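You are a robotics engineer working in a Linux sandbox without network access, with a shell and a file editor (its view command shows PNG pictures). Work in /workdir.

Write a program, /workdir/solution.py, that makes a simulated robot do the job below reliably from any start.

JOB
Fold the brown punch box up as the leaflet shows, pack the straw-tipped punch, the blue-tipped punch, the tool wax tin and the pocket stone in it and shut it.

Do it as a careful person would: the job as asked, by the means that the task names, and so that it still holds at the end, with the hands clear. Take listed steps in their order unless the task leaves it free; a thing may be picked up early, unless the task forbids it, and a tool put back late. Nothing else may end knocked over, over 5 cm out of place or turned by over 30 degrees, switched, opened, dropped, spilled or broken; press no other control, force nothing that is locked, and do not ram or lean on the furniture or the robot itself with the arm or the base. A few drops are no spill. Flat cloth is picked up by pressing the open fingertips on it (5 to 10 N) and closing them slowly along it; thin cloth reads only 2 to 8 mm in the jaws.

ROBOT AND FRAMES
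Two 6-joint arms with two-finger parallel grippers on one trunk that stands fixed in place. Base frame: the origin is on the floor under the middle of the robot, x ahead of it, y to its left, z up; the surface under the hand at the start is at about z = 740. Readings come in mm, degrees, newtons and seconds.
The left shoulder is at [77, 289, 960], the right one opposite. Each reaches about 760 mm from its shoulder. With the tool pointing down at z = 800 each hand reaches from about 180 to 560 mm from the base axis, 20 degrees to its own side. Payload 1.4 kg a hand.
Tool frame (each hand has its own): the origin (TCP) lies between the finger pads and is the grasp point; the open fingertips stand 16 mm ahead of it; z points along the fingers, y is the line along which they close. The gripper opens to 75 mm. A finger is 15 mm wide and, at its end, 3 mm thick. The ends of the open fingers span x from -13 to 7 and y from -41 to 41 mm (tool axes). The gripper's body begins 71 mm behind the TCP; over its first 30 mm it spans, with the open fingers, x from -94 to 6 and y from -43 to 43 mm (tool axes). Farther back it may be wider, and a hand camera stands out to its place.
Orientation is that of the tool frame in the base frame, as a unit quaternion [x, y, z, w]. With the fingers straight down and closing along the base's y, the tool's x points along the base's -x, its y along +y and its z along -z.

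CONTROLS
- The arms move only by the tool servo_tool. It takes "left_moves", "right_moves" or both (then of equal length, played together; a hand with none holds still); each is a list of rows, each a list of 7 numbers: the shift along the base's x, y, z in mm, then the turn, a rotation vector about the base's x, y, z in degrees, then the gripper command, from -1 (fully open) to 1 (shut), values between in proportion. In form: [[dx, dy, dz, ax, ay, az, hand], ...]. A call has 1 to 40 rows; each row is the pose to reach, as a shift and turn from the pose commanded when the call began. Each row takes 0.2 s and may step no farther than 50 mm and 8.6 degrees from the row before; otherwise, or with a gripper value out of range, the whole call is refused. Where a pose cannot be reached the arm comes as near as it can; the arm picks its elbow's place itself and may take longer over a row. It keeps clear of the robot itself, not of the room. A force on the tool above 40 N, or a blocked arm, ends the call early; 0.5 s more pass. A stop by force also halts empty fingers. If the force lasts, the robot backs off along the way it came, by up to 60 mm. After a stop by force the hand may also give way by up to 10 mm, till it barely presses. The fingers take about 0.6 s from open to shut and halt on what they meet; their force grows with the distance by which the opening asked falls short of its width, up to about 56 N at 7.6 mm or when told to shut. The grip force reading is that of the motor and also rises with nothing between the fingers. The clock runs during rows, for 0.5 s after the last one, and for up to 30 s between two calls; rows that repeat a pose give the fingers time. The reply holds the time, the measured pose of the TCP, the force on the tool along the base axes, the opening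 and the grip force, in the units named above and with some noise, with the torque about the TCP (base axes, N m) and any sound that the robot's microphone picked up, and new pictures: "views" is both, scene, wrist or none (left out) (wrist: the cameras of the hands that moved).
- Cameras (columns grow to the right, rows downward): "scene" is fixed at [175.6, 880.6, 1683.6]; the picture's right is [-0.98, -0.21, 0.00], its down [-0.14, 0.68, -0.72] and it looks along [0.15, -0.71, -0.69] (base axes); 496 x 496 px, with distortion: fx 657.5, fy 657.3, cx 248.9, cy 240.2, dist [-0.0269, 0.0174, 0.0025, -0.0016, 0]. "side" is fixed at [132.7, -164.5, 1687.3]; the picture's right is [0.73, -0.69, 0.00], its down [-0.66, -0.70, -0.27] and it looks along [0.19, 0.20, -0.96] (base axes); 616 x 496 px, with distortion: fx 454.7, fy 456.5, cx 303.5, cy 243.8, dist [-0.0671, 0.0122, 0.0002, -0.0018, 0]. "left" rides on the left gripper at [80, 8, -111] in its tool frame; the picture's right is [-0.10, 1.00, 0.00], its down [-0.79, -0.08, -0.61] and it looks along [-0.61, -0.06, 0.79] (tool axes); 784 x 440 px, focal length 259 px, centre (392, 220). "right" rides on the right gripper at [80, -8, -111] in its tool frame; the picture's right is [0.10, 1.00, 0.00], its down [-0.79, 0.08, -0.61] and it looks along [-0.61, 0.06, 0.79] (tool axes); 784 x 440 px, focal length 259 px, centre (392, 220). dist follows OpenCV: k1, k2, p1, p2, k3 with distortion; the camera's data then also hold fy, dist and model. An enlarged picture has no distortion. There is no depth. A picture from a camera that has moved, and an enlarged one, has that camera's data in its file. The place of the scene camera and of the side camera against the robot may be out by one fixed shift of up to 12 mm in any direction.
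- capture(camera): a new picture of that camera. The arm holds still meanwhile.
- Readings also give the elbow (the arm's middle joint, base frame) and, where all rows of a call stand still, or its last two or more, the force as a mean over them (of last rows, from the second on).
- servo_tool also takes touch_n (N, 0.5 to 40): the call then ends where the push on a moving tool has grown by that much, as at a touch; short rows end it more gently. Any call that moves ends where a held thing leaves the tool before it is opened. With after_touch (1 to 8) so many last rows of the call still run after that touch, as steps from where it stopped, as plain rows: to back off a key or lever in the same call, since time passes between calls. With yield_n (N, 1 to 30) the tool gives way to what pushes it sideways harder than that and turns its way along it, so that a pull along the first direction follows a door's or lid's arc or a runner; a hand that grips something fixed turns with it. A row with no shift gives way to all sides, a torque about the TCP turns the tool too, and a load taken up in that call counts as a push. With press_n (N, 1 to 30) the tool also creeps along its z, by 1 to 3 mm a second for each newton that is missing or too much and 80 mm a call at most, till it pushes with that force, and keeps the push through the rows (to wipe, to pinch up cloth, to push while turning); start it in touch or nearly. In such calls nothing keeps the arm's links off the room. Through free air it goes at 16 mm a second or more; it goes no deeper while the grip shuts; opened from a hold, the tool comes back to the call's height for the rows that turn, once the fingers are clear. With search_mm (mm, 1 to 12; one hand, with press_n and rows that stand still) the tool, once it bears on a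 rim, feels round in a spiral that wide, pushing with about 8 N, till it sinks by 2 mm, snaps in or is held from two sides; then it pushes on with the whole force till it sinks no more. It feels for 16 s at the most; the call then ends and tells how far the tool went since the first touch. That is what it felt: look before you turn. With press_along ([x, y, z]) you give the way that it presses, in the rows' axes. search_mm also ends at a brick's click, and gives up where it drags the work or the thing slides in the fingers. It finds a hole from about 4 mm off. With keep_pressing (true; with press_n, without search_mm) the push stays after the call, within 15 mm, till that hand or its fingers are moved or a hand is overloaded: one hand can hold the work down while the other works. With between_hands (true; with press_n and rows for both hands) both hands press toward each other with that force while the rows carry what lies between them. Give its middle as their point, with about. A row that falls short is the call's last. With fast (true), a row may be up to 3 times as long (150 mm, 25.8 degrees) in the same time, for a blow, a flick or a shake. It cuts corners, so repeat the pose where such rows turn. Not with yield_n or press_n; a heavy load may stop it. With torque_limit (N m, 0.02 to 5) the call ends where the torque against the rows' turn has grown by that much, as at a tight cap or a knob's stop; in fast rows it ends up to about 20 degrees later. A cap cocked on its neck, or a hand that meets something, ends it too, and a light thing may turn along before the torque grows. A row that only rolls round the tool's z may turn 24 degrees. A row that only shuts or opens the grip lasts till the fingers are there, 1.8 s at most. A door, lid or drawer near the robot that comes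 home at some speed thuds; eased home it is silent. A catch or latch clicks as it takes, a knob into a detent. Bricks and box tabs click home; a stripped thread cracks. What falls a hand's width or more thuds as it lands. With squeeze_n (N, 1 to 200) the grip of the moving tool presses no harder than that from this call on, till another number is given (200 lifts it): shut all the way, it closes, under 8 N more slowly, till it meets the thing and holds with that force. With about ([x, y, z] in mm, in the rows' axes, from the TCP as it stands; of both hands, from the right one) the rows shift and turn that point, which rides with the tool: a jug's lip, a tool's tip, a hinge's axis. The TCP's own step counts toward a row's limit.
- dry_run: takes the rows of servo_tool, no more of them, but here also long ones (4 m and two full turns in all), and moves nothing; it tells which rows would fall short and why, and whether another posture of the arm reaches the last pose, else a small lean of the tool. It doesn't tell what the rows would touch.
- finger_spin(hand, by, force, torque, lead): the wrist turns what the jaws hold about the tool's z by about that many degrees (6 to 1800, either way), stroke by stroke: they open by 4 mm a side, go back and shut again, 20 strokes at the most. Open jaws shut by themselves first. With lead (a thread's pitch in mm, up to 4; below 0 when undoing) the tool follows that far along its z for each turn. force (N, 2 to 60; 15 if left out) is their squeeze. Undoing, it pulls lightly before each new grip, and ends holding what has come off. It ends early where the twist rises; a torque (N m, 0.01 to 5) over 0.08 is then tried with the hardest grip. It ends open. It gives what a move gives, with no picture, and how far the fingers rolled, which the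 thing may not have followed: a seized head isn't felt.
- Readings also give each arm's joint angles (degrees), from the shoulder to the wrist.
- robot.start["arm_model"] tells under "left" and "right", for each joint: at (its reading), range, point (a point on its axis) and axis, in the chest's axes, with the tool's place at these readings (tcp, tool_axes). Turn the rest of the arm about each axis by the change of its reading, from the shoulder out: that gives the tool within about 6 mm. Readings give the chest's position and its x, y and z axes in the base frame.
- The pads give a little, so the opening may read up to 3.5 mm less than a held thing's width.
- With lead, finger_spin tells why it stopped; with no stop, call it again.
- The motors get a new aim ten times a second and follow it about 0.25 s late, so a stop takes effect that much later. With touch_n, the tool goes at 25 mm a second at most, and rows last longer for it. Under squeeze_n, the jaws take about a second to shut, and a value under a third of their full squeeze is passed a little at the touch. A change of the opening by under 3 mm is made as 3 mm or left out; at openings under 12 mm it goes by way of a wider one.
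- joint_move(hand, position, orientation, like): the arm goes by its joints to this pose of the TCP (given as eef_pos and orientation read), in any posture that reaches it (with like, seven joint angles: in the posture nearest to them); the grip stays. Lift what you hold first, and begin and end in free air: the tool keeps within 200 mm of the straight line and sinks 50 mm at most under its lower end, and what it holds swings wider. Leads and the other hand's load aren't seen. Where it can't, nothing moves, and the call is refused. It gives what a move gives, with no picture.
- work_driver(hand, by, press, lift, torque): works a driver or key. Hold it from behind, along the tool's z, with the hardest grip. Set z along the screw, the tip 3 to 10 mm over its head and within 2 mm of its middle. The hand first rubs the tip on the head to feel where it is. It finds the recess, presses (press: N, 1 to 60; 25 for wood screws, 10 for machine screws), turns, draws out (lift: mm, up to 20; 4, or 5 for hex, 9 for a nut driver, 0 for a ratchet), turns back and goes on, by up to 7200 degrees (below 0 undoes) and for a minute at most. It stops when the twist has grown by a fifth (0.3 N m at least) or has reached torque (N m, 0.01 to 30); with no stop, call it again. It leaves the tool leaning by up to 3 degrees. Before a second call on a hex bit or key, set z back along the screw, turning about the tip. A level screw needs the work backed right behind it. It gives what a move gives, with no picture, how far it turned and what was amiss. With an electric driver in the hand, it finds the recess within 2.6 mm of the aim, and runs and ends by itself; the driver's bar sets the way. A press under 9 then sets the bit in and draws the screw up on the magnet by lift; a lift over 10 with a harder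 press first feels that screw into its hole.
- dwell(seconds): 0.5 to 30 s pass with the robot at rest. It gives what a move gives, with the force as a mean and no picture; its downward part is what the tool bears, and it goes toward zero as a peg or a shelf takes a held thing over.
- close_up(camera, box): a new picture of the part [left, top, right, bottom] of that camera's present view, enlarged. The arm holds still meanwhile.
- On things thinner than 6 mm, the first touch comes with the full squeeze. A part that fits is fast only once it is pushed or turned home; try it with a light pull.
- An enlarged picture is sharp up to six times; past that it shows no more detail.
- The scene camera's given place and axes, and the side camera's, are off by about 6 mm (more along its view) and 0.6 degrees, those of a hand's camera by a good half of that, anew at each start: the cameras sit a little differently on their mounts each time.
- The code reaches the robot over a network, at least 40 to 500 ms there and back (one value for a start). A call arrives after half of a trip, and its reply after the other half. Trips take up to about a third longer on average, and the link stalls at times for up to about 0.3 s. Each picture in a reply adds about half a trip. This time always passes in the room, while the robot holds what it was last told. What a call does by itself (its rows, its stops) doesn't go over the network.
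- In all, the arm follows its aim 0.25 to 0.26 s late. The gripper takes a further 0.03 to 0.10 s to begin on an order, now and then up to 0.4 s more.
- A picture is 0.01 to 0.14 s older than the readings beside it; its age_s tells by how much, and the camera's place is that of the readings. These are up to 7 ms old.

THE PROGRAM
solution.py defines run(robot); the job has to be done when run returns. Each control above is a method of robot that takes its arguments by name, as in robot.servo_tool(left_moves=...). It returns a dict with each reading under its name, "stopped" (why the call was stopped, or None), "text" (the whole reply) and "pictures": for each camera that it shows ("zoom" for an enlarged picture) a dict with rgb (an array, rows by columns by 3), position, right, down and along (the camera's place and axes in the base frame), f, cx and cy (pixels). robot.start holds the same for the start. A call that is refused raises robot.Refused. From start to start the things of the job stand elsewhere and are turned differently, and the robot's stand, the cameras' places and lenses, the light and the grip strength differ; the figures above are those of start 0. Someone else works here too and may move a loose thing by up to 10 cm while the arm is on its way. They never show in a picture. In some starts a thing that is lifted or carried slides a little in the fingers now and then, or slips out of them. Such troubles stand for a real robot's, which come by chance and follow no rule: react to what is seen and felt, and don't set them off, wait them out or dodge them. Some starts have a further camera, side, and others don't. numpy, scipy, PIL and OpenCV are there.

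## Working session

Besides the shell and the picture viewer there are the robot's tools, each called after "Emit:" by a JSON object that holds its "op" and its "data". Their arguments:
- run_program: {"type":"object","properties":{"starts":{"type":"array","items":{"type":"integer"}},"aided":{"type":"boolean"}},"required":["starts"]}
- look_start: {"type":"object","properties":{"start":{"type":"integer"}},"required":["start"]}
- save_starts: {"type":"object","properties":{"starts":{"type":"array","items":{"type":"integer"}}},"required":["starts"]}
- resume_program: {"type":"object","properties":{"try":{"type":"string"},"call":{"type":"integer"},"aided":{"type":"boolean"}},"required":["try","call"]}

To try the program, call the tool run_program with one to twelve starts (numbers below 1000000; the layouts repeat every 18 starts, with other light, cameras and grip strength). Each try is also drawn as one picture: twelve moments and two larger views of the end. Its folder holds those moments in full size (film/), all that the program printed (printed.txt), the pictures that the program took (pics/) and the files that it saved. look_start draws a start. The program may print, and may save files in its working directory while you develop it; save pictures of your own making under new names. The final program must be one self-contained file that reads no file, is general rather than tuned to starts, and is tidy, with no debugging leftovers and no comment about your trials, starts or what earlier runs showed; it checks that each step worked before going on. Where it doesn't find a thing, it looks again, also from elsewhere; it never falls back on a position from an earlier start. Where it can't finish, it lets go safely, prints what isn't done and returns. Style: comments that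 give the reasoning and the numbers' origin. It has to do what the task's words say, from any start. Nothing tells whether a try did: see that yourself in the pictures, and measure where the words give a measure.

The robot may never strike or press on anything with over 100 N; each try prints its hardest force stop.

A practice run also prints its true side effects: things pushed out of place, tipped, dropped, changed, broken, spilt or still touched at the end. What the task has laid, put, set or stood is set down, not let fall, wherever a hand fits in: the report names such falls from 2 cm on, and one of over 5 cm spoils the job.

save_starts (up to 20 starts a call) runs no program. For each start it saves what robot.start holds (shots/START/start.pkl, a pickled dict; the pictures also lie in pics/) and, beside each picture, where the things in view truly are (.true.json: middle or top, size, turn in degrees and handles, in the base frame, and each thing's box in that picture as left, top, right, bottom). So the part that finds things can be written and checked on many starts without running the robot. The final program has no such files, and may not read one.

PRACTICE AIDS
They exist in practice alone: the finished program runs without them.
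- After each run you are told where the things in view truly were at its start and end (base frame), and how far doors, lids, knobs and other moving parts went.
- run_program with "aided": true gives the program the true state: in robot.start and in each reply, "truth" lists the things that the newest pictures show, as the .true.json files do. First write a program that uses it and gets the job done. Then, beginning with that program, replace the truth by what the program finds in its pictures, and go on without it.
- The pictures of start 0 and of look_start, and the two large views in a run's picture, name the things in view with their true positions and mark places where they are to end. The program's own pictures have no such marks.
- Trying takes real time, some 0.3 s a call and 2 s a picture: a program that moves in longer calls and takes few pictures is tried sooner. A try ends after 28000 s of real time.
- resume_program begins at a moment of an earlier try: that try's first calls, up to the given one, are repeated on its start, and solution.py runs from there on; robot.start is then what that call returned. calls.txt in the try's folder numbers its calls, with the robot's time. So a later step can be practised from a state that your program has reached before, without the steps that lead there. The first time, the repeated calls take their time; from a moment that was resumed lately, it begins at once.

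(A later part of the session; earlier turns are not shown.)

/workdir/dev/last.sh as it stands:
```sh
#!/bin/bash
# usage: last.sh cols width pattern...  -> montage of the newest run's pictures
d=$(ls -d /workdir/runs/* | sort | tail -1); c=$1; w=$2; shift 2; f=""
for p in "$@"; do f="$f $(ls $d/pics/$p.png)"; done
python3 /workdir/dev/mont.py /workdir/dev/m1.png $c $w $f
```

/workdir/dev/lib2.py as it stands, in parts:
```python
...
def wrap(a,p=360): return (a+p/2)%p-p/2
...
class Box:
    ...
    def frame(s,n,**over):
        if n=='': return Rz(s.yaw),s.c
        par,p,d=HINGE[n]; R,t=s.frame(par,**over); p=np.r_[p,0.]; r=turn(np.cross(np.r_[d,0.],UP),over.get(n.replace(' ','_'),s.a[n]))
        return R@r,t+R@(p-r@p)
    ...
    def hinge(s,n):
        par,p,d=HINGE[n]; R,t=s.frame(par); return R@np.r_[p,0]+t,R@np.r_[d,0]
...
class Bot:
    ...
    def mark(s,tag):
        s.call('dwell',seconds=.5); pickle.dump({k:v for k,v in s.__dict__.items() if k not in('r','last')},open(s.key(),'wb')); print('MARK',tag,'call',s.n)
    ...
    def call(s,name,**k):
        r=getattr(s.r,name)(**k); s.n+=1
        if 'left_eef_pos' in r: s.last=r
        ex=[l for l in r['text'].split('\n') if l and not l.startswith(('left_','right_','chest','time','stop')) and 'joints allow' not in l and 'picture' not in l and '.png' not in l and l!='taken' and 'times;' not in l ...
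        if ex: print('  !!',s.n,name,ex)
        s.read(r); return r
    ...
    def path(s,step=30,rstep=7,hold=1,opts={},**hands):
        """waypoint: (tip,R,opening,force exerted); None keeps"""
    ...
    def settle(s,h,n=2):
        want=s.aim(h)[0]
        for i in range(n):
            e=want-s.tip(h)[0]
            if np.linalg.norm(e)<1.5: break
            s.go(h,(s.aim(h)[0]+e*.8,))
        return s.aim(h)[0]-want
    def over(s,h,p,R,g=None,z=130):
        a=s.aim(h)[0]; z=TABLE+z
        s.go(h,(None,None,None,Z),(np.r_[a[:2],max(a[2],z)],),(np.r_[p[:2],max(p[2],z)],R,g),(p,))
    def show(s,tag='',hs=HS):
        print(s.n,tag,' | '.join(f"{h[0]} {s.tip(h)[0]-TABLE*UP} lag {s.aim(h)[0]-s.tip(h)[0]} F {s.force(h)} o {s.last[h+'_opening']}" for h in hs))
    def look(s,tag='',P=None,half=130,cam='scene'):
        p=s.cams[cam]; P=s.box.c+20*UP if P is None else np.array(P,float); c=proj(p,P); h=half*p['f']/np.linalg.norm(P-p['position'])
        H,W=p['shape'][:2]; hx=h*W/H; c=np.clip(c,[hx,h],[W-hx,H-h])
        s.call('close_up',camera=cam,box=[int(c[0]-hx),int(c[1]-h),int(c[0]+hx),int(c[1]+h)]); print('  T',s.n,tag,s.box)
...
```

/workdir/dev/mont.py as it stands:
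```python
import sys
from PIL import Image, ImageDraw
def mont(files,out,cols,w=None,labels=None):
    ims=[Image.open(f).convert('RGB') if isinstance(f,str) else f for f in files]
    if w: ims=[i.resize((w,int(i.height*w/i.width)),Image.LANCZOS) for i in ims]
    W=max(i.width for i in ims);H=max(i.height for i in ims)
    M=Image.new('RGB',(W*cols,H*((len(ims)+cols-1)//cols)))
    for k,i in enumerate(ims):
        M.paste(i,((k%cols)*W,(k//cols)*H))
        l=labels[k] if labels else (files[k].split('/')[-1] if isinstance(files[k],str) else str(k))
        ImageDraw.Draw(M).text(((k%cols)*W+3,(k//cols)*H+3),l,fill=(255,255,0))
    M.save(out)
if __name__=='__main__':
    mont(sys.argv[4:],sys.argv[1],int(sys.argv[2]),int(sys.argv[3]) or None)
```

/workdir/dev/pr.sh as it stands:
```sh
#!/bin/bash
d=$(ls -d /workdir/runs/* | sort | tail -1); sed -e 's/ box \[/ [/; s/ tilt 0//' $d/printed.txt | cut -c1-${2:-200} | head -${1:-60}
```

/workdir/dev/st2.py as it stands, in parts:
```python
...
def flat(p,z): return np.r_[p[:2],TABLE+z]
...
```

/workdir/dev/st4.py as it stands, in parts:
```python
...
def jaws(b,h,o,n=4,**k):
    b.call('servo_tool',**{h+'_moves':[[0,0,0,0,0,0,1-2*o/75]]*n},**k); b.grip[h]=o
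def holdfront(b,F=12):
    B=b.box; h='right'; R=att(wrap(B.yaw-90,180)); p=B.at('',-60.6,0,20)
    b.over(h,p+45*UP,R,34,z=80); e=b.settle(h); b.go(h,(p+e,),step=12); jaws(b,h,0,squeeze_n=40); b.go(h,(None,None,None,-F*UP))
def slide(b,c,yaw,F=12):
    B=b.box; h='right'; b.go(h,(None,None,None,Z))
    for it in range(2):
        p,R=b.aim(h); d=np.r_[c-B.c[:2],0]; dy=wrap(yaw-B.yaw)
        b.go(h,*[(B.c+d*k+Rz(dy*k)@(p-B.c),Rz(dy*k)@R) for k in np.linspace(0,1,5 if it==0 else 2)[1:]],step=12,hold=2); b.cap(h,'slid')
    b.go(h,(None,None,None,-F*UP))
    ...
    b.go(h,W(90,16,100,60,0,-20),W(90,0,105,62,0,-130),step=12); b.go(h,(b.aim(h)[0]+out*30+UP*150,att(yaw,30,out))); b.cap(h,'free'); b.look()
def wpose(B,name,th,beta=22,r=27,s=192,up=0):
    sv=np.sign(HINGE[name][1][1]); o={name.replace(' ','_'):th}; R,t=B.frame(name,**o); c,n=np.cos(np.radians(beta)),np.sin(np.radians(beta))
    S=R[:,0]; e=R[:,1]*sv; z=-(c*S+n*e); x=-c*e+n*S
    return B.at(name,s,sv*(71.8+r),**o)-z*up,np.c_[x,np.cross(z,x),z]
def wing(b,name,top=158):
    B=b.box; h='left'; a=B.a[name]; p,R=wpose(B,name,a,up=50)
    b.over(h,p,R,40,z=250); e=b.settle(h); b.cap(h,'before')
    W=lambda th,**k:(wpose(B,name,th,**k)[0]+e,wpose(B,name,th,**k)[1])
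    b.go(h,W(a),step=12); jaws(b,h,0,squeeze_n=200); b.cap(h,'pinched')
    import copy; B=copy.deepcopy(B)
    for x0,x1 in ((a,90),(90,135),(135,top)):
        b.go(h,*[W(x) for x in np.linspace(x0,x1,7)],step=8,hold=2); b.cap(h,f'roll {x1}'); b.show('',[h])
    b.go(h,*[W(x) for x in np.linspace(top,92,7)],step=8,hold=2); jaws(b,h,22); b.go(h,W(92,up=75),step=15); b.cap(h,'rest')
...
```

```bash
cd /workdir; sed -i 's/def wpose(B,name,th,beta=22/def wpose(B,name,th,beta=18/; s/p,R=wpose(B,name,a,up=50)/p,R=wpose(B,name,a,up=42)/' dev/st4.py; cat > solution.py <<'E'
import sys; sys.path.insert(0,'/workdir/dev')
from st4 import *
def run(robot):
    b=Bot(robot); B=b.box
    slide(b,np.array([455,-105]),100); b.mark('slid')
    wing(b,'left lid wing'); b.look()
    b.go('left',(b.aim('left')[0]+40*UP,)); slide(b,np.array([420,-60]),114); wing(b,'right lid wing'); b.look(); b.mark('wings')
E
```

```text
(no output)
```

Emit:
{"op": "resume_program", "data": {"try": "049_start13", "call": 310, "aided": true}}

```text
start 13: the program ran to its end; ended at 621 s after 48 calls; force stops 0; side effects: punch box front is still touched; punch box inner is still touched; picture: runs/051_start13/film.png
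truly, at the start (base frame, mm): brown punch box middle [360.0, -50.0, 741.0], turned -93.0 degrees; straw-tipped punch middle [471.0, 128.0, 749.0], turned -31.0 degrees; brown punch box inside top [361.0, -50.0, 743.0], turned -93.0 degrees; blue-tipped punch middle [395.0, 243.0, 748.0], turned -146.0 degrees; tool wax tin middle [406.0, -231.0, 749.0], turned -53.0 degrees; pocket stone middle [499.0, -212.0, 748.0], turned -100.0 degrees; brown punch box right side middle [354.0, -149.0, 741.0], turned to -0.0 degrees (shut 90.0, open 0.0); brown punch box left front ear middle [276.0, 54.0, 741.0], turned to -0.0 degrees (shut 90.0, open 0.0); brown punch box left side middle [365.0, 49.0, 741.0], turned to -0.0 degrees (shut 90.0, open 0.0); brown punch box right back ear middle [440.0, -154.0, 741.0], turned to 0.0 degrees (shut 90.0, open 0.0); brown punch box right front ear middle [265.0, -144.0, 741.0], turned to -0.0 degrees (shut 90.0, open 0.0); brown punch box left back ear middle [451.0, 44.0, 741.0], turned to 0.0 degrees (shut 90.0, open 0.0); brown punch box front wall middle [273.0, -45.0, 741.0], turned to -0.0 degrees (shut 90.0, open 0.0); brown punch box back wall middle [446.0, -55.0, 741.0], turned to -0.0 degrees (shut 90.0, open 0.0); brown punch box wall top middle [247.0, -44.0, 741.0], turned to -0.0 degrees (shut 90.0, open 0.0); brown punch box inner wall middle [222.0, -42.0, 741.0], turned to -0.0 degrees (shut 90.0, open 0.0)
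truly, at the end (base frame, mm): brown punch box middle [422.0, -60.0, 741.0], turned 24.0 degrees; straw-tipped punch middle [528.0, 226.0, 749.0], turned -1.0 degrees; brown punch box inside top [421.0, -59.0, 743.0], turned 24.0 degrees; blue-tipped punch middle [537.0, 281.0, 748.0], turned -180.0 degrees; tool wax tin middle [505.0, -331.0, 749.0], turned -53.0 degrees; pocket stone middle [521.0, -241.0, 748.0], turned -179.0 degrees; brown punch box wall top middle [446.0, -116.0, 787.0], turned to 85.6 degrees (shut 90.0, open 0.0); brown punch box inner wall middle [445.0, -113.0, 765.0], turned to 95.0 degrees (shut 90.0, open 0.0); brown punch box front wall middle [447.0, -119.0, 764.0], turned to 89.7 degrees (shut 90.0, open 0.0); brown punch box left front ear middle [402.0, -136.0, 765.0], turned to 89.6 degrees (shut 90.0, open 0.0); brown punch box right front ear middle [490.0, -97.0, 764.0], turned to 89.6 degrees (shut 90.0, open 0.0); brown punch box lid flap middle [343.0, 119.0, 866.0], turned to -1.3 degrees (shut 90.0, open 0.0); brown punch box left side middle [351.0, -91.0, 764.0], turned to 89.0 degrees (shut 90.0, open 0.0); brown punch box right side middle [492.0, -30.0, 764.0], turned to 89.0 degrees (shut 90.0, open 0.0); brown punch box right lid wing middle [437.0, 89.0, 825.0], turned to 83.4 degrees (shut 90.0, open 0.0); brown punch box right back ear middle [446.0, 12.0, 764.0], turned to 99.4 degrees (shut 90.0, open 0.0)
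truly, parts that move: brown punch box right side turns from 90 (shut) to 0 (open) degrees: -0 at the start, -0 to 89 on the way, 89 at the end; brown punch box left front ear turns from 90 (shut) to 0 (open) degrees: -0 at the start, -0 to 89.6 on the way, 89.6 at the end; brown punch box left side turns from 90 (shut) to 0 (open) degrees: -0 at the start, -0 to 89 on the way, 89 at the end; brown punch box right back ear turns from 90 (shut) to 0 (open) degrees: 0 at the start, 0 to 99.5 on the way, 99.4 at the end; brown punch box right front ear turns from 90 (shut) to 0 (open) degrees: -0 at the start, -0 to 89.6 on the way, 89.6 at the end; brown punch box left back ear turns from 90 (shut) to 0 (open) degrees: 0 at the start, 0 to 91.9 on the way, 91.8 at the end; brown punch box front wall turns from 90 (shut) to 0 (open) degrees: -0 at the start, -0 to 89.8 on the way, 89.7 at the end; brown punch box back wall turns from 90 (shut) to 0 (open) degrees: -0 at the start, -0 to 42.1 on the way, 42 at the end
  T 313 slid box [ 452. -103.] yaw 100 tilt 0 lbe=92 rbe=99 bw=42 l=8 lf=1
  T 315 slid box [ 454. -106.] yaw 100 tilt 0 lbe=92 rbe=99 bw=42 l=8 lf=1
MARK slid call 317
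  T 320 before box [ 454. -106.] yaw 100 tilt 0 lbe=92 rbe=99 bw=42 l=8 lf=1
  T 323 pinched box [ 454. -106.] yaw 100 tilt 0 lbe=92 rbe=99 bw=42 l=14 lf=1 llw=-1
  T 325 roll 90 box [ 455. -106.] yaw 100 tilt 0 lbe=92 rbe=99 bw=42 l=12 lf=1 llw=88
325  l [361.9  -0.3 116.8] lag [ 0.   2.1 -2.9] F [-1.7  1.9  0.8] o 1.9
  T 327 roll 135 box [ 455. -106.] yaw 100 tilt 0 lbe=92 rbe=99 bw=42 l=11 lf=1 llw=134
327  l [379.4  10.5 112.6] lag [ 0.2  1.1 -3.2] F [-2.9  0.8  1.3] o 2.2
  T 329 roll 158 box [ 456. -105.] yaw 99 tilt 0 lbe=92 rbe=99 bw=42 l=10 lf=-15 llw=155
329  l [384.6  19.6 107.9] lag [-0.5  0.3 -3.6] F [-2.4  1.7  1.1] o 1.9
  T 333 rest box [ 456. -105.] yaw 99 tilt 0 lbe=92 rbe=99 bw=42 l=7 lf=-1 llw=84
  T 334  box [ 456. -105.] yaw 99 tilt 0 lbe=92 rbe=99 bw=42 l=7 lf=-1 llw=84
  T 338 slid box [425. -63.] yaw 114 tilt 0 lbe=92 rbe=99 bw=42 l=7 lf=-1 llw=84
  T 340 slid box [422. -61.] yaw 114 tilt 0 lbe=92 rbe=99 bw=42 l=7 lf=-1 llw=84
  T 343 before box [422. -61.] yaw 114 tilt 0 lbe=92 rbe=99 bw=42 l=7 lf=-1 llw=84
  T 346 pinched box [422. -61.] yaw 114 tilt 0 lbe=92 rbe=99 bw=42 l=4 lf=-1 llw=84
  T 348 roll 90 box [421. -61.] yaw 114 tilt 0 lbe=92 rbe=99 bw=42 l=8 lf=-1 llw=84 rlw=88
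348  l [433.3  94.3 109.7] lag [-1.1 -1.7 -0.1] F [ 1.9 -0.5  0.9] o 1.9
  T 350 roll 135 box [422. -61.] yaw 114 tilt 0 lbe=92 rbe=99 bw=42 l=12 lf=-1 llw=84 rlw=133
350  l [411.8  91.3 103.7] lag [ 0.7 -1.3  0.4] F [-0.1  0.1  2.1] o 1.9
  T 352 roll 158 box [422. -60.] yaw 113 tilt 0 lbe=92 rbe=99 bw=42 l=13 lf=-11 llw=84 rlw=155
352  l [403.9  95.3  97.6] lag [ 0.5 -1.8  0.2] F [-0.5  1.4  2.3] o 1.9
  T 356 rest box [422. -60.] yaw 114 tilt 0 lbe=92 rbe=99 bw=42 l=8 lf=-1 llw=84 rlw=83
  T 357  box [422. -60.] yaw 114 tilt 0 lbe=92 rbe=99 bw=42 l=8 lf=-1 llw=84 rlw=83
MARK wings call 358
```

```bash
cd /workdir; dev/pr.sh 24; dev/last.sh 4 440 '*_left'
```

```text
  T 313 slid [ 452. -103.] yaw 100 lbe=92 rbe=99 bw=42 l=8 lf=1
  T 315 slid [ 454. -106.] yaw 100 lbe=92 rbe=99 bw=42 l=8 lf=1
MARK slid call 317
  T 320 before [ 454. -106.] yaw 100 lbe=92 rbe=99 bw=42 l=8 lf=1
  T 323 pinched [ 454. -106.] yaw 100 lbe=92 rbe=99 bw=42 l=14 lf=1 llw=-1
  T 325 roll 90 [ 455. -106.] yaw 100 lbe=92 rbe=99 bw=42 l=12 lf=1 llw=88
325  l [361.9  -0.3 116.8] lag [ 0.   2.1 -2.9] F [-1.7  1.9  0.8] o 1.9
  T 327 roll 135 [ 455. -106.] yaw 100 lbe=92 rbe=99 bw=42 l=11 lf=1 llw=134
327  l [379.4  10.5 112.6] lag [ 0.2  1.1 -3.2] F [-2.9  0.8  1.3] o 2.2
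  T 329 roll 158 [ 456. -105.] yaw 99 lbe=92 rbe=99 bw=42 l=10 lf=-15 llw=155
329  l [384.6  19.6 107.9] lag [-0.5  0.3 -3.6] F [-2.4  1.7  1.1] o 1.9
  T 333 rest [ 456. -105.] yaw 99 lbe=92 rbe=99 bw=42 l=7 lf=-1 llw=84
  T 334  [ 456. -105.] yaw 99 lbe=92 rbe=99 bw=42 l=7 lf=-1 llw=84
  T 338 slid [425. -63.] yaw 114 lbe=92 rbe=99 bw=42 l=7 lf=-1 llw=84
  T 340 slid [422. -61.] yaw 114 lbe=92 rbe=99 bw=42 l=7 lf=-1 llw=84
  T 343 before [422. -61.] yaw 114 lbe=92 rbe=99 bw=42 l=7 lf=-1 llw=84
  T 346 pinched [422. -61.] yaw 114 lbe=92 rbe=99 bw=42 l=4 lf=-1 llw=84
  T 348 roll 90 [421. -61.] yaw 114 lbe=92 rbe=99 bw=42 l=8 lf=-1 llw=84 rlw=88
348  l [433.3  94.3 109.7] lag [-1.1 -1.7 -0.1] F [ 1.9 -0.5  0.9] o 1.9
  T 350 roll 135 [422. -61.] yaw 114 lbe=92 rbe=99 bw=42 l=12 lf=-1 llw=84 rlw=133
350  l [411.8  91.3 103.7] lag [ 0.7 -1.3  0.4] F [-0.1  0.1  2.1] o 1.9
  T 352 roll 158 [422. -60.] yaw 113 lbe=92 rbe=99 bw=42 l=13 lf=-11 llw=84 rlw=155
352  l [403.9  95.3  97.6] lag [ 0.5 -1.8  0.2] F [-0.5  1.4  2.3] o 1.9
  T 356 rest [422. -60.] yaw 114 lbe=92 rbe=99 bw=42 l=8 lf=-1 llw=84 rlw=83
```

```bash
cd /workdir; cat >> dev/st4.py <<'E'
def letgo(b,h='right',o=30,up=70):
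    b.go(h,(None,None,None,Z)); jaws(b,h,o,squeeze_n=200); b.go(h,(b.aim(h)[0]+up*UP,))
def flap(b,top=108):
    import copy; B=copy.deepcopy(b.box); h='right'; out=B.frame('')[0][:,0]; yaw=wrap(B.yaw-90,180); eps=B.a['back wall']+B.a['lid']
    Hf=B.hinge('lid flap')[0]
    def W(el,r=13,up=0): return (Hf+arc(out,el)*(r+up),att(yaw,90-el,out))
    p=B.at('lid flap',227.9+13,0)+out*6; R=att(yaw,-3,out)
    b.over(h,p+45*UP,R,50,z=215); e=b.settle(h); b.go(h,(p+e,),step=12); b.cap(h,'around'); jaws(b,h,0,squeeze_n=30); b.cap(h,'pinched')
    for e0,e1 in ((93,125),(125,eps+top)):
        b.go(h,*[(W(x)[0]+e,W(x)[1]) for x in np.linspace(e0,e1,5)],step=8,hold=2); b.cap(h,f'bent {e1}'); b.show('',[h])
    b.look()
    b.go(h,*[(W(x)[0]+e,W(x)[1]) for x in np.linspace(eps+top,eps+60,5)],step=8); jaws(b,h,30,squeeze_n=200); b.go(h,W(eps+60,up=70)); b.cap(h,'rest')
def put(b,h,name,u,v):
    B=b.box; t=b.items[name]; c=np.array(t['centre'],float); yaw=wrap(t['yaw'],180) if 'tin' not in name else 0; w=t['size'][1]
    b.over(h,flat(c,45),att(yaw),w+24,z=190); e=b.settle(h)
    b.go(h,(flat(c,3)+e,),step=12); jaws(b,h,0,5,squeeze_n=25)
    to=B.at('',u,v); R=att(wrap(B.yaw-90,180))
    b.go(h,(flat(c,60),),step=15); b.call('dwell',seconds=1); b.show(name,[h])
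    b.over(h,flat(to,70),R,z=175); e=b.settle(h)
    b.go(h,(flat(to,5)+e,),step=8); jaws(b,h,w+8,squeeze_n=200); b.go(h,(flat(to,90),)); b.cap(h,'put')
def pack(b):
    put(b,'left','straw-tipped punch',38,0); put(b,'left','blue-tipped punch',14,0); b.over('left',P3(400,260,175),None,z=175)
    put(b,'right','tool wax tin',-23,38); put(b,'right','pocket stone',-28,-24)
E
sed -i 's/def wing(b,name,top=158)/def wing(b,name,top=168)/' dev/st4.py
cat > solution.py <<'E'
import sys; sys.path.insert(0,'/workdir/dev')
from st4 import *
def run(robot):
    b=Bot(robot); B=b.box
    slide(b,np.array([455,-105]),100)
    wing(b,'left lid wing')
    b.go('left',(b.aim('left')[0]+40*UP,)); slide(b,np.array([420,-60]),114); wing(b,'right lid wing')
    b.over('left',P3(400,260,200),att(0),z=200); slide(b,np.array([400,-125]),105); letgo(b); b.mark('wings')
    flap(b); b.mark('flap')
    b.go('right',(P3(400,-220,200),att(0))); holdfront(b); slide(b,np.array([385,-50]),90); letgo(b); b.over('right',P3(400,-260,150),None); b.mark('P2')
    pack(b); b.look(); b.mark('packed')
E
```

```text
(no output)
```

Emit:
{"op": "resume_program", "data": {"try": "049_start13", "call": 310, "aided": true}}

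```text
start 13: the program crashed; ended at 772 s after 131 calls; force stops 0; side effects: none; picture: runs/052_start13/film.png
truly, at the start (base frame, mm): brown punch box middle [360.0, -50.0, 741.0], turned -93.0 degrees; straw-tipped punch middle [471.0, 128.0, 749.0], turned -31.0 degrees; brown punch box inside top [361.0, -50.0, 743.0], turned -93.0 degrees; blue-tipped punch middle [395.0, 243.0, 748.0], turned -146.0 degrees; tool wax tin middle [406.0, -231.0, 749.0], turned -53.0 degrees; pocket stone middle [499.0, -212.0, 748.0], turned -100.0 degrees; brown punch box right side middle [354.0, -149.0, 741.0], turned to -0.0 degrees (shut 90.0, open 0.0); brown punch box left front ear middle [276.0, 54.0, 741.0], turned to -0.0 degrees (shut 90.0, open 0.0); brown punch box left side middle [365.0, 49.0, 741.0], turned to -0.0 degrees (shut 90.0, open 0.0); brown punch box right back ear middle [440.0, -154.0, 741.0], turned to 0.0 degrees (shut 90.0, open 0.0); brown punch box right front ear middle [265.0, -144.0, 741.0], turned to -0.0 degrees (shut 90.0, open 0.0); brown punch box left back ear middle [451.0, 44.0, 741.0], turned to 0.0 degrees (shut 90.0, open 0.0); brown punch box front wall middle [273.0, -45.0, 741.0], turned to -0.0 degrees (shut 90.0, open 0.0); brown punch box back wall middle [446.0, -55.0, 741.0], turned to -0.0 degrees (shut 90.0, open 0.0); brown punch box wall top middle [247.0, -44.0, 741.0], turned to -0.0 degrees (shut 90.0, open 0.0); brown punch box inner wall middle [222.0, -42.0, 741.0], turned to -0.0 degrees (shut 90.0, open 0.0)
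truly, at the end (base frame, mm): brown punch box middle [386.0, -54.0, 741.0], turned 1.0 degrees; straw-tipped punch middle [381.0, -9.0, 752.0], turned 4.0 degrees; brown punch box inside top [386.0, -52.0, 743.0], turned 1.0 degrees; blue-tipped punch middle [387.0, -32.0, 751.0], turned 169.0 degrees; tool wax tin middle [354.0, -73.0, 752.0], turned -53.0 degrees; pocket stone middle [521.0, -241.0, 748.0], turned -179.0 degrees; brown punch box lid flap middle [384.0, 133.0, 863.0], turned to 56.3 degrees (shut 90.0, open 0.0); brown punch box wall top middle [387.0, -115.0, 787.0], turned to 84.4 degrees (shut 90.0, open 0.0); brown punch box lid middle [384.0, 91.0, 806.0], turned to 6.6 degrees (shut 90.0, open 0.0); brown punch box front wall middle [387.0, -118.0, 764.0], turned to 89.4 degrees (shut 90.0, open 0.0); brown punch box inner wall middle [387.0, -111.0, 765.0], turned to 94.6 degrees (shut 90.0, open 0.0); brown punch box right lid wing middle [457.0, 83.0, 821.0], turned to 85.9 degrees (shut 90.0, open 0.0); brown punch box left lid wing middle [311.0, 81.0, 821.0], turned to 85.3 degrees (shut 90.0, open 0.0); brown punch box left front ear middle [338.0, -116.0, 764.0], turned to 89.6 degrees (shut 90.0, open 0.0); brown punch box right side middle [462.0, -53.0, 764.0], turned to 90.8 degrees (shut 90.0, open 0.0); brown punch box left side middle [309.0, -55.0, 764.0], turned to 88.9 degrees (shut 90.0, open 0.0)
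truly, parts that move: brown punch box right side turns from 90 (shut) to 0 (open) degrees: -0 at the start, -0 to 90.8 on the way, 90.8 at the end; brown punch box left front ear turns from 90 (shut) to 0 (open) degrees: -0 at the start, -0 to 89.6 on the way, 89.6 at the end; brown punch box left side turns from 90 (shut) to 0 (open) degrees: -0 at the start, -0 to 89 on the way, 88.9 at the end; brown punch box right back ear turns from 90 (shut) to 0 (open) degrees: 0 at the start, 0 to 99.5 on the way, 94.1 at the end; brown punch box right front ear turns from 90 (shut) to 0 (open) degrees: -0 at the start, -0 to 89.6 on the way, 89.6 at the end; brown punch box left back ear turns from 90 (shut) to 0 (open) degrees: 0 at the start, 0 to 91.9 on the way, 91.2 at the end; brown punch box front wall turns from 90 (shut) to 0 (open) degrees: -0 at the start, -0 to 89.5 on the way, 89.4 at the end; brown punch box back wall turns from 90 (shut) to 0 (open) degrees: -0 at the start, -0 to 42.7 on the way, 35 at the end
99 bw=34 l=7 lf=56 llw=85 rlw=86
MARK flap call 381
  T 391 slid box [388. -52.] yaw 90 tilt 0 lbe=91 rbe=99 bw=35 l=7 lf=56 llw=85 rlw=86
  T 393 slid box [386. -51.] yaw 90 tilt 0 lbe=91 rbe=99 bw=35 l=7 lf=56 llw=85 rlw=86
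MARK P2 call 399
405 straw-tipped punch l [526.9 227.7  48.7] lag [ 1.  -1.7 11.3] F [-1.3  0.5 -2.5] o 18.9
  T 412 put box [387. -49.] yaw 90 tilt 0 lbe=91 rbe=96 bw=35 l=7 lf=56 llw=85 rlw=86
419 blue-tipped punch l [538.4 281.7  58.4] lag [-1.4 -0.7  1.6] F [-4.1 -0.3 -2.2] o 16.6
  T 424 put box [387. -49.] yaw 90 tilt 0 lbe=91 rbe=96 bw=35 l=7 lf=56 llw=85 rlw=86
432 tool wax tin r [ 505.7 -328.5   70.3] lag [ -0.7  -2.5 -10.3] F [ 0.8  0.3 -1.4] o 43.8
  T 439 put box [386. -54.] yaw 91 tilt 0 lbe=91 rbe=94 bw=35 l=7 lf=56 llw=85 rlw=86
  !! 440 servo_tool ['right hand out of reach, approached as far as the arm can: row 10 (row 10: joint 4 at its end (1 is at the shoulder); short by 10.0 mm and 0.0 degrees)']
440 stop l [399.1 260.4 174.1] lag [0. 0. 0.] F [ 0.1 -0.6  0.9] o 24.6 | r [ 439.2 -155.   207.5] lag [0. 0. 0.] F [-3.6 -0.7 -0.9] o 49.9
[ 7.2 24.4 86.2 67.1 90.   4.6] [18.1 41.6 51.2 87.7 88.6 19.9] [0.02, 0.02, 0.05] [0.02, 0.0, -0.07]
  T 441  box [386. -54.] yaw 91 tilt 0 lbe=91 rbe=94 bw=35 l=7 lf=56 llw=85 rlw=86
Traceback (most recent call last):
  File "solution.py", line 11, in run
    pack(b); b.look(); b.mark('packed')
    ~~~~^^^
  File "/workdir/dev/st4.py", line 70, in pack
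    put(b,'right','tool wax tin',-23,38); put(b,'right','pocket stone',-28,-24)
                                          ~~~^^^^^^^^^^^^^^^^^^^^^^^^^^^^^^^^^^
  File "/workdir/dev/st4.py", line 62, in put
    b.over(h,flat(c,45),att(yaw),w+24,z=190); e=b.settle(h)
    ~~~~~~^^^^^^^^^^^^^^^^^^^^^^^^^^^^^^^^^^
  File "/workdir/dev/lib2.py", line 122, in over
    s.go(h,(None,None,None,Z),(np.r_[a[:2],max(a[2],z)],),(np.r_[p[:2],max(p[2],z)],R,g),(p,))
    ~~~~^^^^^^^^^^^^^^^^^^^^^^^^^^^^^^^^^^^^^^^^^^^^^^^^^^^^^^^^^^^^^^^^^^^^^^^^^^^^^^^^^^^^^^
  File "/workdir/dev/lib2.py", line 112, in go
    def go(s,h,*w,**k): return s.path(**{h:list(w)},**k)
                               ~~~~~~^^^^^^^^^^^^^^^^^^^
  File "/workdir/dev/lib2.py", line 110, in path
    raise RuntimeError('STOP '+str(r['stopped']))
RuntimeError: STOP None
```

```bash
cd /workdir; dev/pr.sh 70 | grep -E "roll 168|rest|MARK|around|bent|pinched|!!" | sed 's/lbe=.. rbe=..//'
```

```text
  T 322 pinched [ 454. -106.] yaw 101  bw=42 l=12 lf=1
  T 328 roll 168 [ 454. -107.] yaw 101  bw=43 l=9 lf=-15 llw=157
  T 332 rest [ 454. -107.] yaw 101  bw=43 l=8 lf=-3 llw=85
  T 344 pinched [421. -59.] yaw 114  bw=41 l=4 lf=-3 llw=85
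  T 350 roll 168 [421. -59.] yaw 113  bw=41 l=10 lf=-16 llw=85 rlw=159
  T 354 rest [421. -59.] yaw 113  bw=41 l=7 lf=-4 llw=85 rlw=86
MARK wings call 365
  T 369 around [ 400. -125.] yaw 105  bw=38 l=7 lf=-4 llw=85 rlw=86
  T 371 pinched [ 402. -115.] yaw 106 tilt 5  bw=33 l=10 lf=57 llw=85 rlw=86
  T 373 bent 125 [ 407. -128.] yaw 108 tilt 7  bw=34 l=10 lf=86 llw=85 rlw=86
  T 375 bent 152.7 [ 416. -107.] yaw 110 tilt 1  bw=35 l=10 lf=108 llw=85 rlw=86
  T 380 rest [ 408. -127.] yaw 107  bw=34 l=7 lf=56 llw=85 rlw=86
MARK flap call 381
MARK P2 call 399
  !! 440 servo_tool ['right hand out of reach, approached as far as the arm can: row 10 (row 10: joint 4 at its end (1 is at the shoulder); short by 10.0 mm and 0.0 degrees)']
```

```bash
cd /workdir; sed -i "s/b.over(h,flat(c,45),att(yaw),w+24,z=190)/b.over(h,flat(c,45),att(yaw),w+24,z=175 if h=='left' else 90)/; s/b.over(h,flat(to,70),R,z=175)/b.over(h,flat(to,70),R,z=175 if h=='left' else 80)/" dev/st4.py; cat >> dev/st4.py <<'E'
def lidW(B,bw,lid,s,lean,F,g=0,w=-3.5,Fx=0):
    out=B.frame('')[0][:,0]; R,t=B.frame('lid',back_wall=bw,lid=lid)
    return (R@[s,0,w]+t,att(wrap(B.yaw-90,180),lean,out),g,F*R[:,2]-Fx*out)
def shut1(b):
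    B=b.box; h='left'; out=B.frame('')[0][:,0]; yaw=wrap(B.yaw-90,180); bw,l=B.a['back wall'],B.a['lid']
    W=lambda *a,**k:lidW(B,*a,**k)
    b.over('right',B.at('',-72,0,12),att(yaw,55,-out),0,z=80)
    b.over(h,W(bw,l,235,62,0,w=-75)[0]+out*30,W(bw,l,215,62,0)[1],0,z=190); b.go(h,W(bw,l,215,62,0,w=-25),step=15); b.cap(h,'behind')
    for a in ((bw,l,215,62,0),(60,13,205,58,1.2),(80,25,190,52,1.8),(88,40,180,48,2.5),(90,52,175,42,3),(90,62,175,38,3.3)):
        b.go(h,W(*a),step=10,hold=2); b.cap('right',str(a))
    b.show(); b.look()
E
cat > solution.py <<'E'
import sys; sys.path.insert(0,'/workdir/dev')
from st4 import *
def run(robot):
    b=Bot(robot); B=b.box
    pack(b); b.look(); b.mark('packed')
    shut1(b); b.mark('over')
E
```

```text
(no output)
```

Emit:
{"op": "resume_program", "data": {"try": "052_start13", "call": 399, "aided": true}}

```text
start 13: the program ran to its end; ended at 817 s after 76 calls; force stops 0; side effects: punch box lid is still touched; picture: runs/053_start13/film.png
truly, at the start (base frame, mm): brown punch box middle [360.0, -50.0, 741.0], turned -93.0 degrees; straw-tipped punch middle [471.0, 128.0, 749.0], turned -31.0 degrees; brown punch box inside top [361.0, -50.0, 743.0], turned -93.0 degrees; blue-tipped punch middle [395.0, 243.0, 748.0], turned -146.0 degrees; tool wax tin middle [406.0, -231.0, 749.0], turned -53.0 degrees; pocket stone middle [499.0, -212.0, 748.0], turned -100.0 degrees; brown punch box right side middle [354.0, -149.0, 741.0], turned to -0.0 degrees (shut 90.0, open 0.0); brown punch box left front ear middle [276.0, 54.0, 741.0], turned to -0.0 degrees (shut 90.0, open 0.0); brown punch box left side middle [365.0, 49.0, 741.0], turned to -0.0 degrees (shut 90.0, open 0.0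); brown punch box right back ear middle [440.0, -154.0, 741.0], turned to 0.0 degrees (shut 90.0, open 0.0); brown punch box right front ear middle [265.0, -144.0, 741.0], turned to -0.0 degrees (shut 90.0, open 0.0); brown punch box left back ear middle [451.0, 44.0, 741.0], turned to 0.0 degrees (shut 90.0, open 0.0); brown punch box front wall middle [273.0, -45.0, 741.0], turned to -0.0 degrees (shut 90.0, open 0.0); brown punch box back wall middle [446.0, -55.0, 741.0], turned to -0.0 degrees (shut 90.0, open 0.0); brown punch box wall top middle [247.0, -44.0, 741.0], turned to -0.0 degrees (shut 90.0, open 0.0); brown punch box inner wall middle [222.0, -42.0, 741.0], turned to -0.0 degrees (shut 90.0, open 0.0)
truly, at the end (base frame, mm): brown punch box middle [385.0, -55.0, 741.0], turned 1.0 degrees; straw-tipped punch middle [384.0, -9.0, 752.0], turned 5.0 degrees; blue-tipped punch middle [386.0, -35.0, 751.0], turned 168.0 degrees; tool wax tin middle [354.0, -74.0, 752.0], turned -52.0 degrees; pocket stone middle [415.0, -81.0, 751.0], turned -178.0 degrees; brown punch box lid middle [385.0, -42.0, 816.0], turned to 59.1 degrees (shut 90.0, open 0.0); brown punch box wall top middle [387.0, -116.0, 787.0], turned to 84.4 degrees (shut 90.0, open 0.0); brown punch box front wall middle [387.0, -119.0, 764.0], turned to 89.4 degrees (shut 90.0, open 0.0); brown punch box inner wall middle [386.0, -112.0, 765.0], turned to 94.6 degrees (shut 90.0, open 0.0); brown punch box left front ear middle [338.0, -117.0, 764.0], turned to 89.6 degrees (shut 90.0, open 0.0); brown punch box lid flap middle [386.0, -109.0, 838.0], turned to 56.1 degrees (shut 90.0, open 0.0); brown punch box right lid wing middle [458.0, -52.0, 803.0], turned to 87.3 degrees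 (shut 90.0, open 0.0); brown punch box left lid wing middle [312.0, -54.0, 803.0], turned to 86.6 degrees (shut 90.0, open 0.0); brown punch box back wall middle [384.0, 9.0, 764.0], turned to 90.6 degrees (shut 90.0, open 0.0); brown punch box right back ear middle [436.0, 6.0, 764.0], turned to 90.8 degrees (shut 90.0, open 0.0); brown punch box left back ear middle [333.0, 4.0, 764.0], turned to 91.2 degrees (shut 90.0, open 0.0)
truly, parts that move: brown punch box right side turns from 90 (shut) to 0 (open) degrees: -0 at the start, -0 to 89.7 on the way, 89.7 at the end; brown punch box left front ear turns from 90 (shut) to 0 (open) degrees: -0 at the start, -0 to 89.6 on the way, 89.6 at the end; brown punch box left side turns from 90 (shut) to 0 (open) degrees: -0 at the start, -0 to 89 on the way, 88.9 at the end; brown punch box right back ear turns from 90 (shut) to 0 (open) degrees: 0 at the start, 0 to 99.5 on the way, 90.8 at the end; brown punch box right front ear turns from 90 (shut) to 0 (open) degrees: -0 at the start, -0 to -0 on the way, -0 at the end; brown punch box left back ear turns from 90 (shut) to 0 (open) degrees: 0 at the start, 0 to 91.9 on the way, 91.2 at the end; brown punch box front wall turns from 90 (shut) to 0 (open) degrees: -0 at the start, -0 to 89.5 on the way, 89.4 at the end; brown punch box back wall turns from 90 (shut) to 0 (open) degrees: -0 at the start, -0 to 90.6 on the way, 90.6 at the end
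406 straw-tipped punch l [527.  228.1  46.5] lag [ 1.  -2.1 13.5] F [ 0.5  0.  -3.2] o 18.9
  T 413 put box [386. -50.] yaw 90 tilt 0 lbe=91 rbe=91 bw=35 l=7 lf=56 llw=85 rlw=86
420 blue-tipped punch l [539.5 281.5  58.6] lag [-2.6 -0.5  1.4] F [-4.3  0.3 -1.9] o 16.6
  T 426 put box [386. -50.] yaw 90 tilt 0 lbe=91 rbe=91 bw=35 l=7 lf=56 llw=85 rlw=86
434 tool wax tin r [ 504.9 -328.4   70. ] lag [  0.1  -2.6 -10. ] F [-0.3  0.8 -1.1] o 43.8
  T 441 put box [385. -55.] yaw 91 tilt 0 lbe=91 rbe=91 bw=35 l=7 lf=56 llw=85 rlw=86
448 pocket stone r [ 521.6 -239.1   68.4] lag [-0.6 -1.9 -8.4] F [ 0.9 -0.1 -2.2] o 21.4
  T 455 put box [385. -55.] yaw 91 tilt 0 lbe=91 rbe=91 bw=35 l=7 lf=56 llw=85 rlw=86
  T 456  box [385. -55.] yaw 91 tilt 0 lbe=91 rbe=91 bw=35 l=7 lf=56 llw=85 rlw=86
MARK packed call 457
  T 461 behind box [385. -55.] yaw 91 tilt 0 lbe=91 rbe=91 bw=35 l=7 lf=56 llw=85 rlw=86
  T 463 (35.0, 6.7, 215, 62, 0) box [385. -55.] yaw 91 tilt 0 lbe=91 rbe=91 bw=35 l=7 lf=56 llw=85 rlw=86
  T 465 (60, 13, 205, 58, 1.2) box [385. -55.] yaw 91 tilt 0 lbe=91 rbe=91 bw=35 l=10 lf=56 llw=85 rlw=86
  T 467 (80, 25, 190, 52, 1.8) box [385. -55.] yaw 91 tilt 0 lbe=91 rbe=91 bw=87 l=14 lf=56 llw=85 rlw=86
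  T 469 (88, 40, 180, 48, 2.5) box [385. -55.] yaw 91 tilt 0 lbe=91 rbe=91 bw=91 l=34 lf=56 llw=85 rlw=86
  T 471 (90, 52, 175, 42, 3) box [385. -55.] yaw 91 tilt 0 lbe=91 rbe=91 bw=91 l=48 lf=56 llw=85 rlw=86
  T 473 (90, 62, 175, 38, 3.3) box [385. -55.] yaw 91 tilt 0 lbe=91 rbe=91 bw=91 l=59 lf=56 llw=87 rlw=87
473  l [384.3 -50.8  82.1] lag [ 0.6  3.9 -1.6] F [ 3.4 -1.   1.3] o 0.0 | r [ 388.  -123.9   32. ] lag [ -1.7  -3.1 -18.5] F [-0.7  0.2 -0.1] o 0.0
  T 474  box [385. -55.] yaw 91 tilt 0 lbe=91 rbe=91 bw=91 l=59 lf=56 llw=87 rlw=87
MARK over call 475
```

```bash
cd /workdir; dev/pr.sh 70 | tail -13; dev/last.sh 2 500 '*_zoom'
```

```text
  T 455 put [385. -55.] yaw 91 lbe=91 rbe=91 bw=35 l=7 lf=56 llw=85 rlw=86
  T 456  [385. -55.] yaw 91 lbe=91 rbe=91 bw=35 l=7 lf=56 llw=85 rlw=86
MARK packed call 457
  T 461 behind [385. -55.] yaw 91 lbe=91 rbe=91 bw=35 l=7 lf=56 llw=85 rlw=86
  T 463 (35.0, 6.7, 215, 62, 0) [385. -55.] yaw 91 lbe=91 rbe=91 bw=35 l=7 lf=56 llw=85 rlw=86
  T 465 (60, 13, 205, 58, 1.2) [385. -55.] yaw 91 lbe=91 rbe=91 bw=35 l=10 lf=56 llw=85 rlw=86
  T 467 (80, 25, 190, 52, 1.8) [385. -55.] yaw 91 lbe=91 rbe=91 bw=87 l=14 lf=56 llw=85 rlw=86
  T 469 (88, 40, 180, 48, 2.5) [385. -55.] yaw 91 lbe=91 rbe=91 bw=91 l=34 lf=56 llw=85 rlw=86
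  T 471 (90, 52, 175, 42, 3) [385. -55.] yaw 91 lbe=91 rbe=91 bw=91 l=48 lf=56 llw=85 rlw=86
  T 473 (90, 62, 175, 38, 3.3) [385. -55.] yaw 91 lbe=91 rbe=91 bw=91 l=59 lf=56 llw=87 rlw=87
473  l [384.3 -50.8  82.1] lag [ 0.6  3.9 -1.6] F [ 3.4 -1.   1.3] o 0.0 | r [ 388.  -123.9   32. ] lag [ -1.7  -3.1 -18.5] F [-0.7  0.2 -0.1] o 0.0
  T 474  [385. -55.] yaw 91 lbe=91 rbe=91 bw=91 l=59 lf=56 llw=87 rlw=87
MARK over call 475
```

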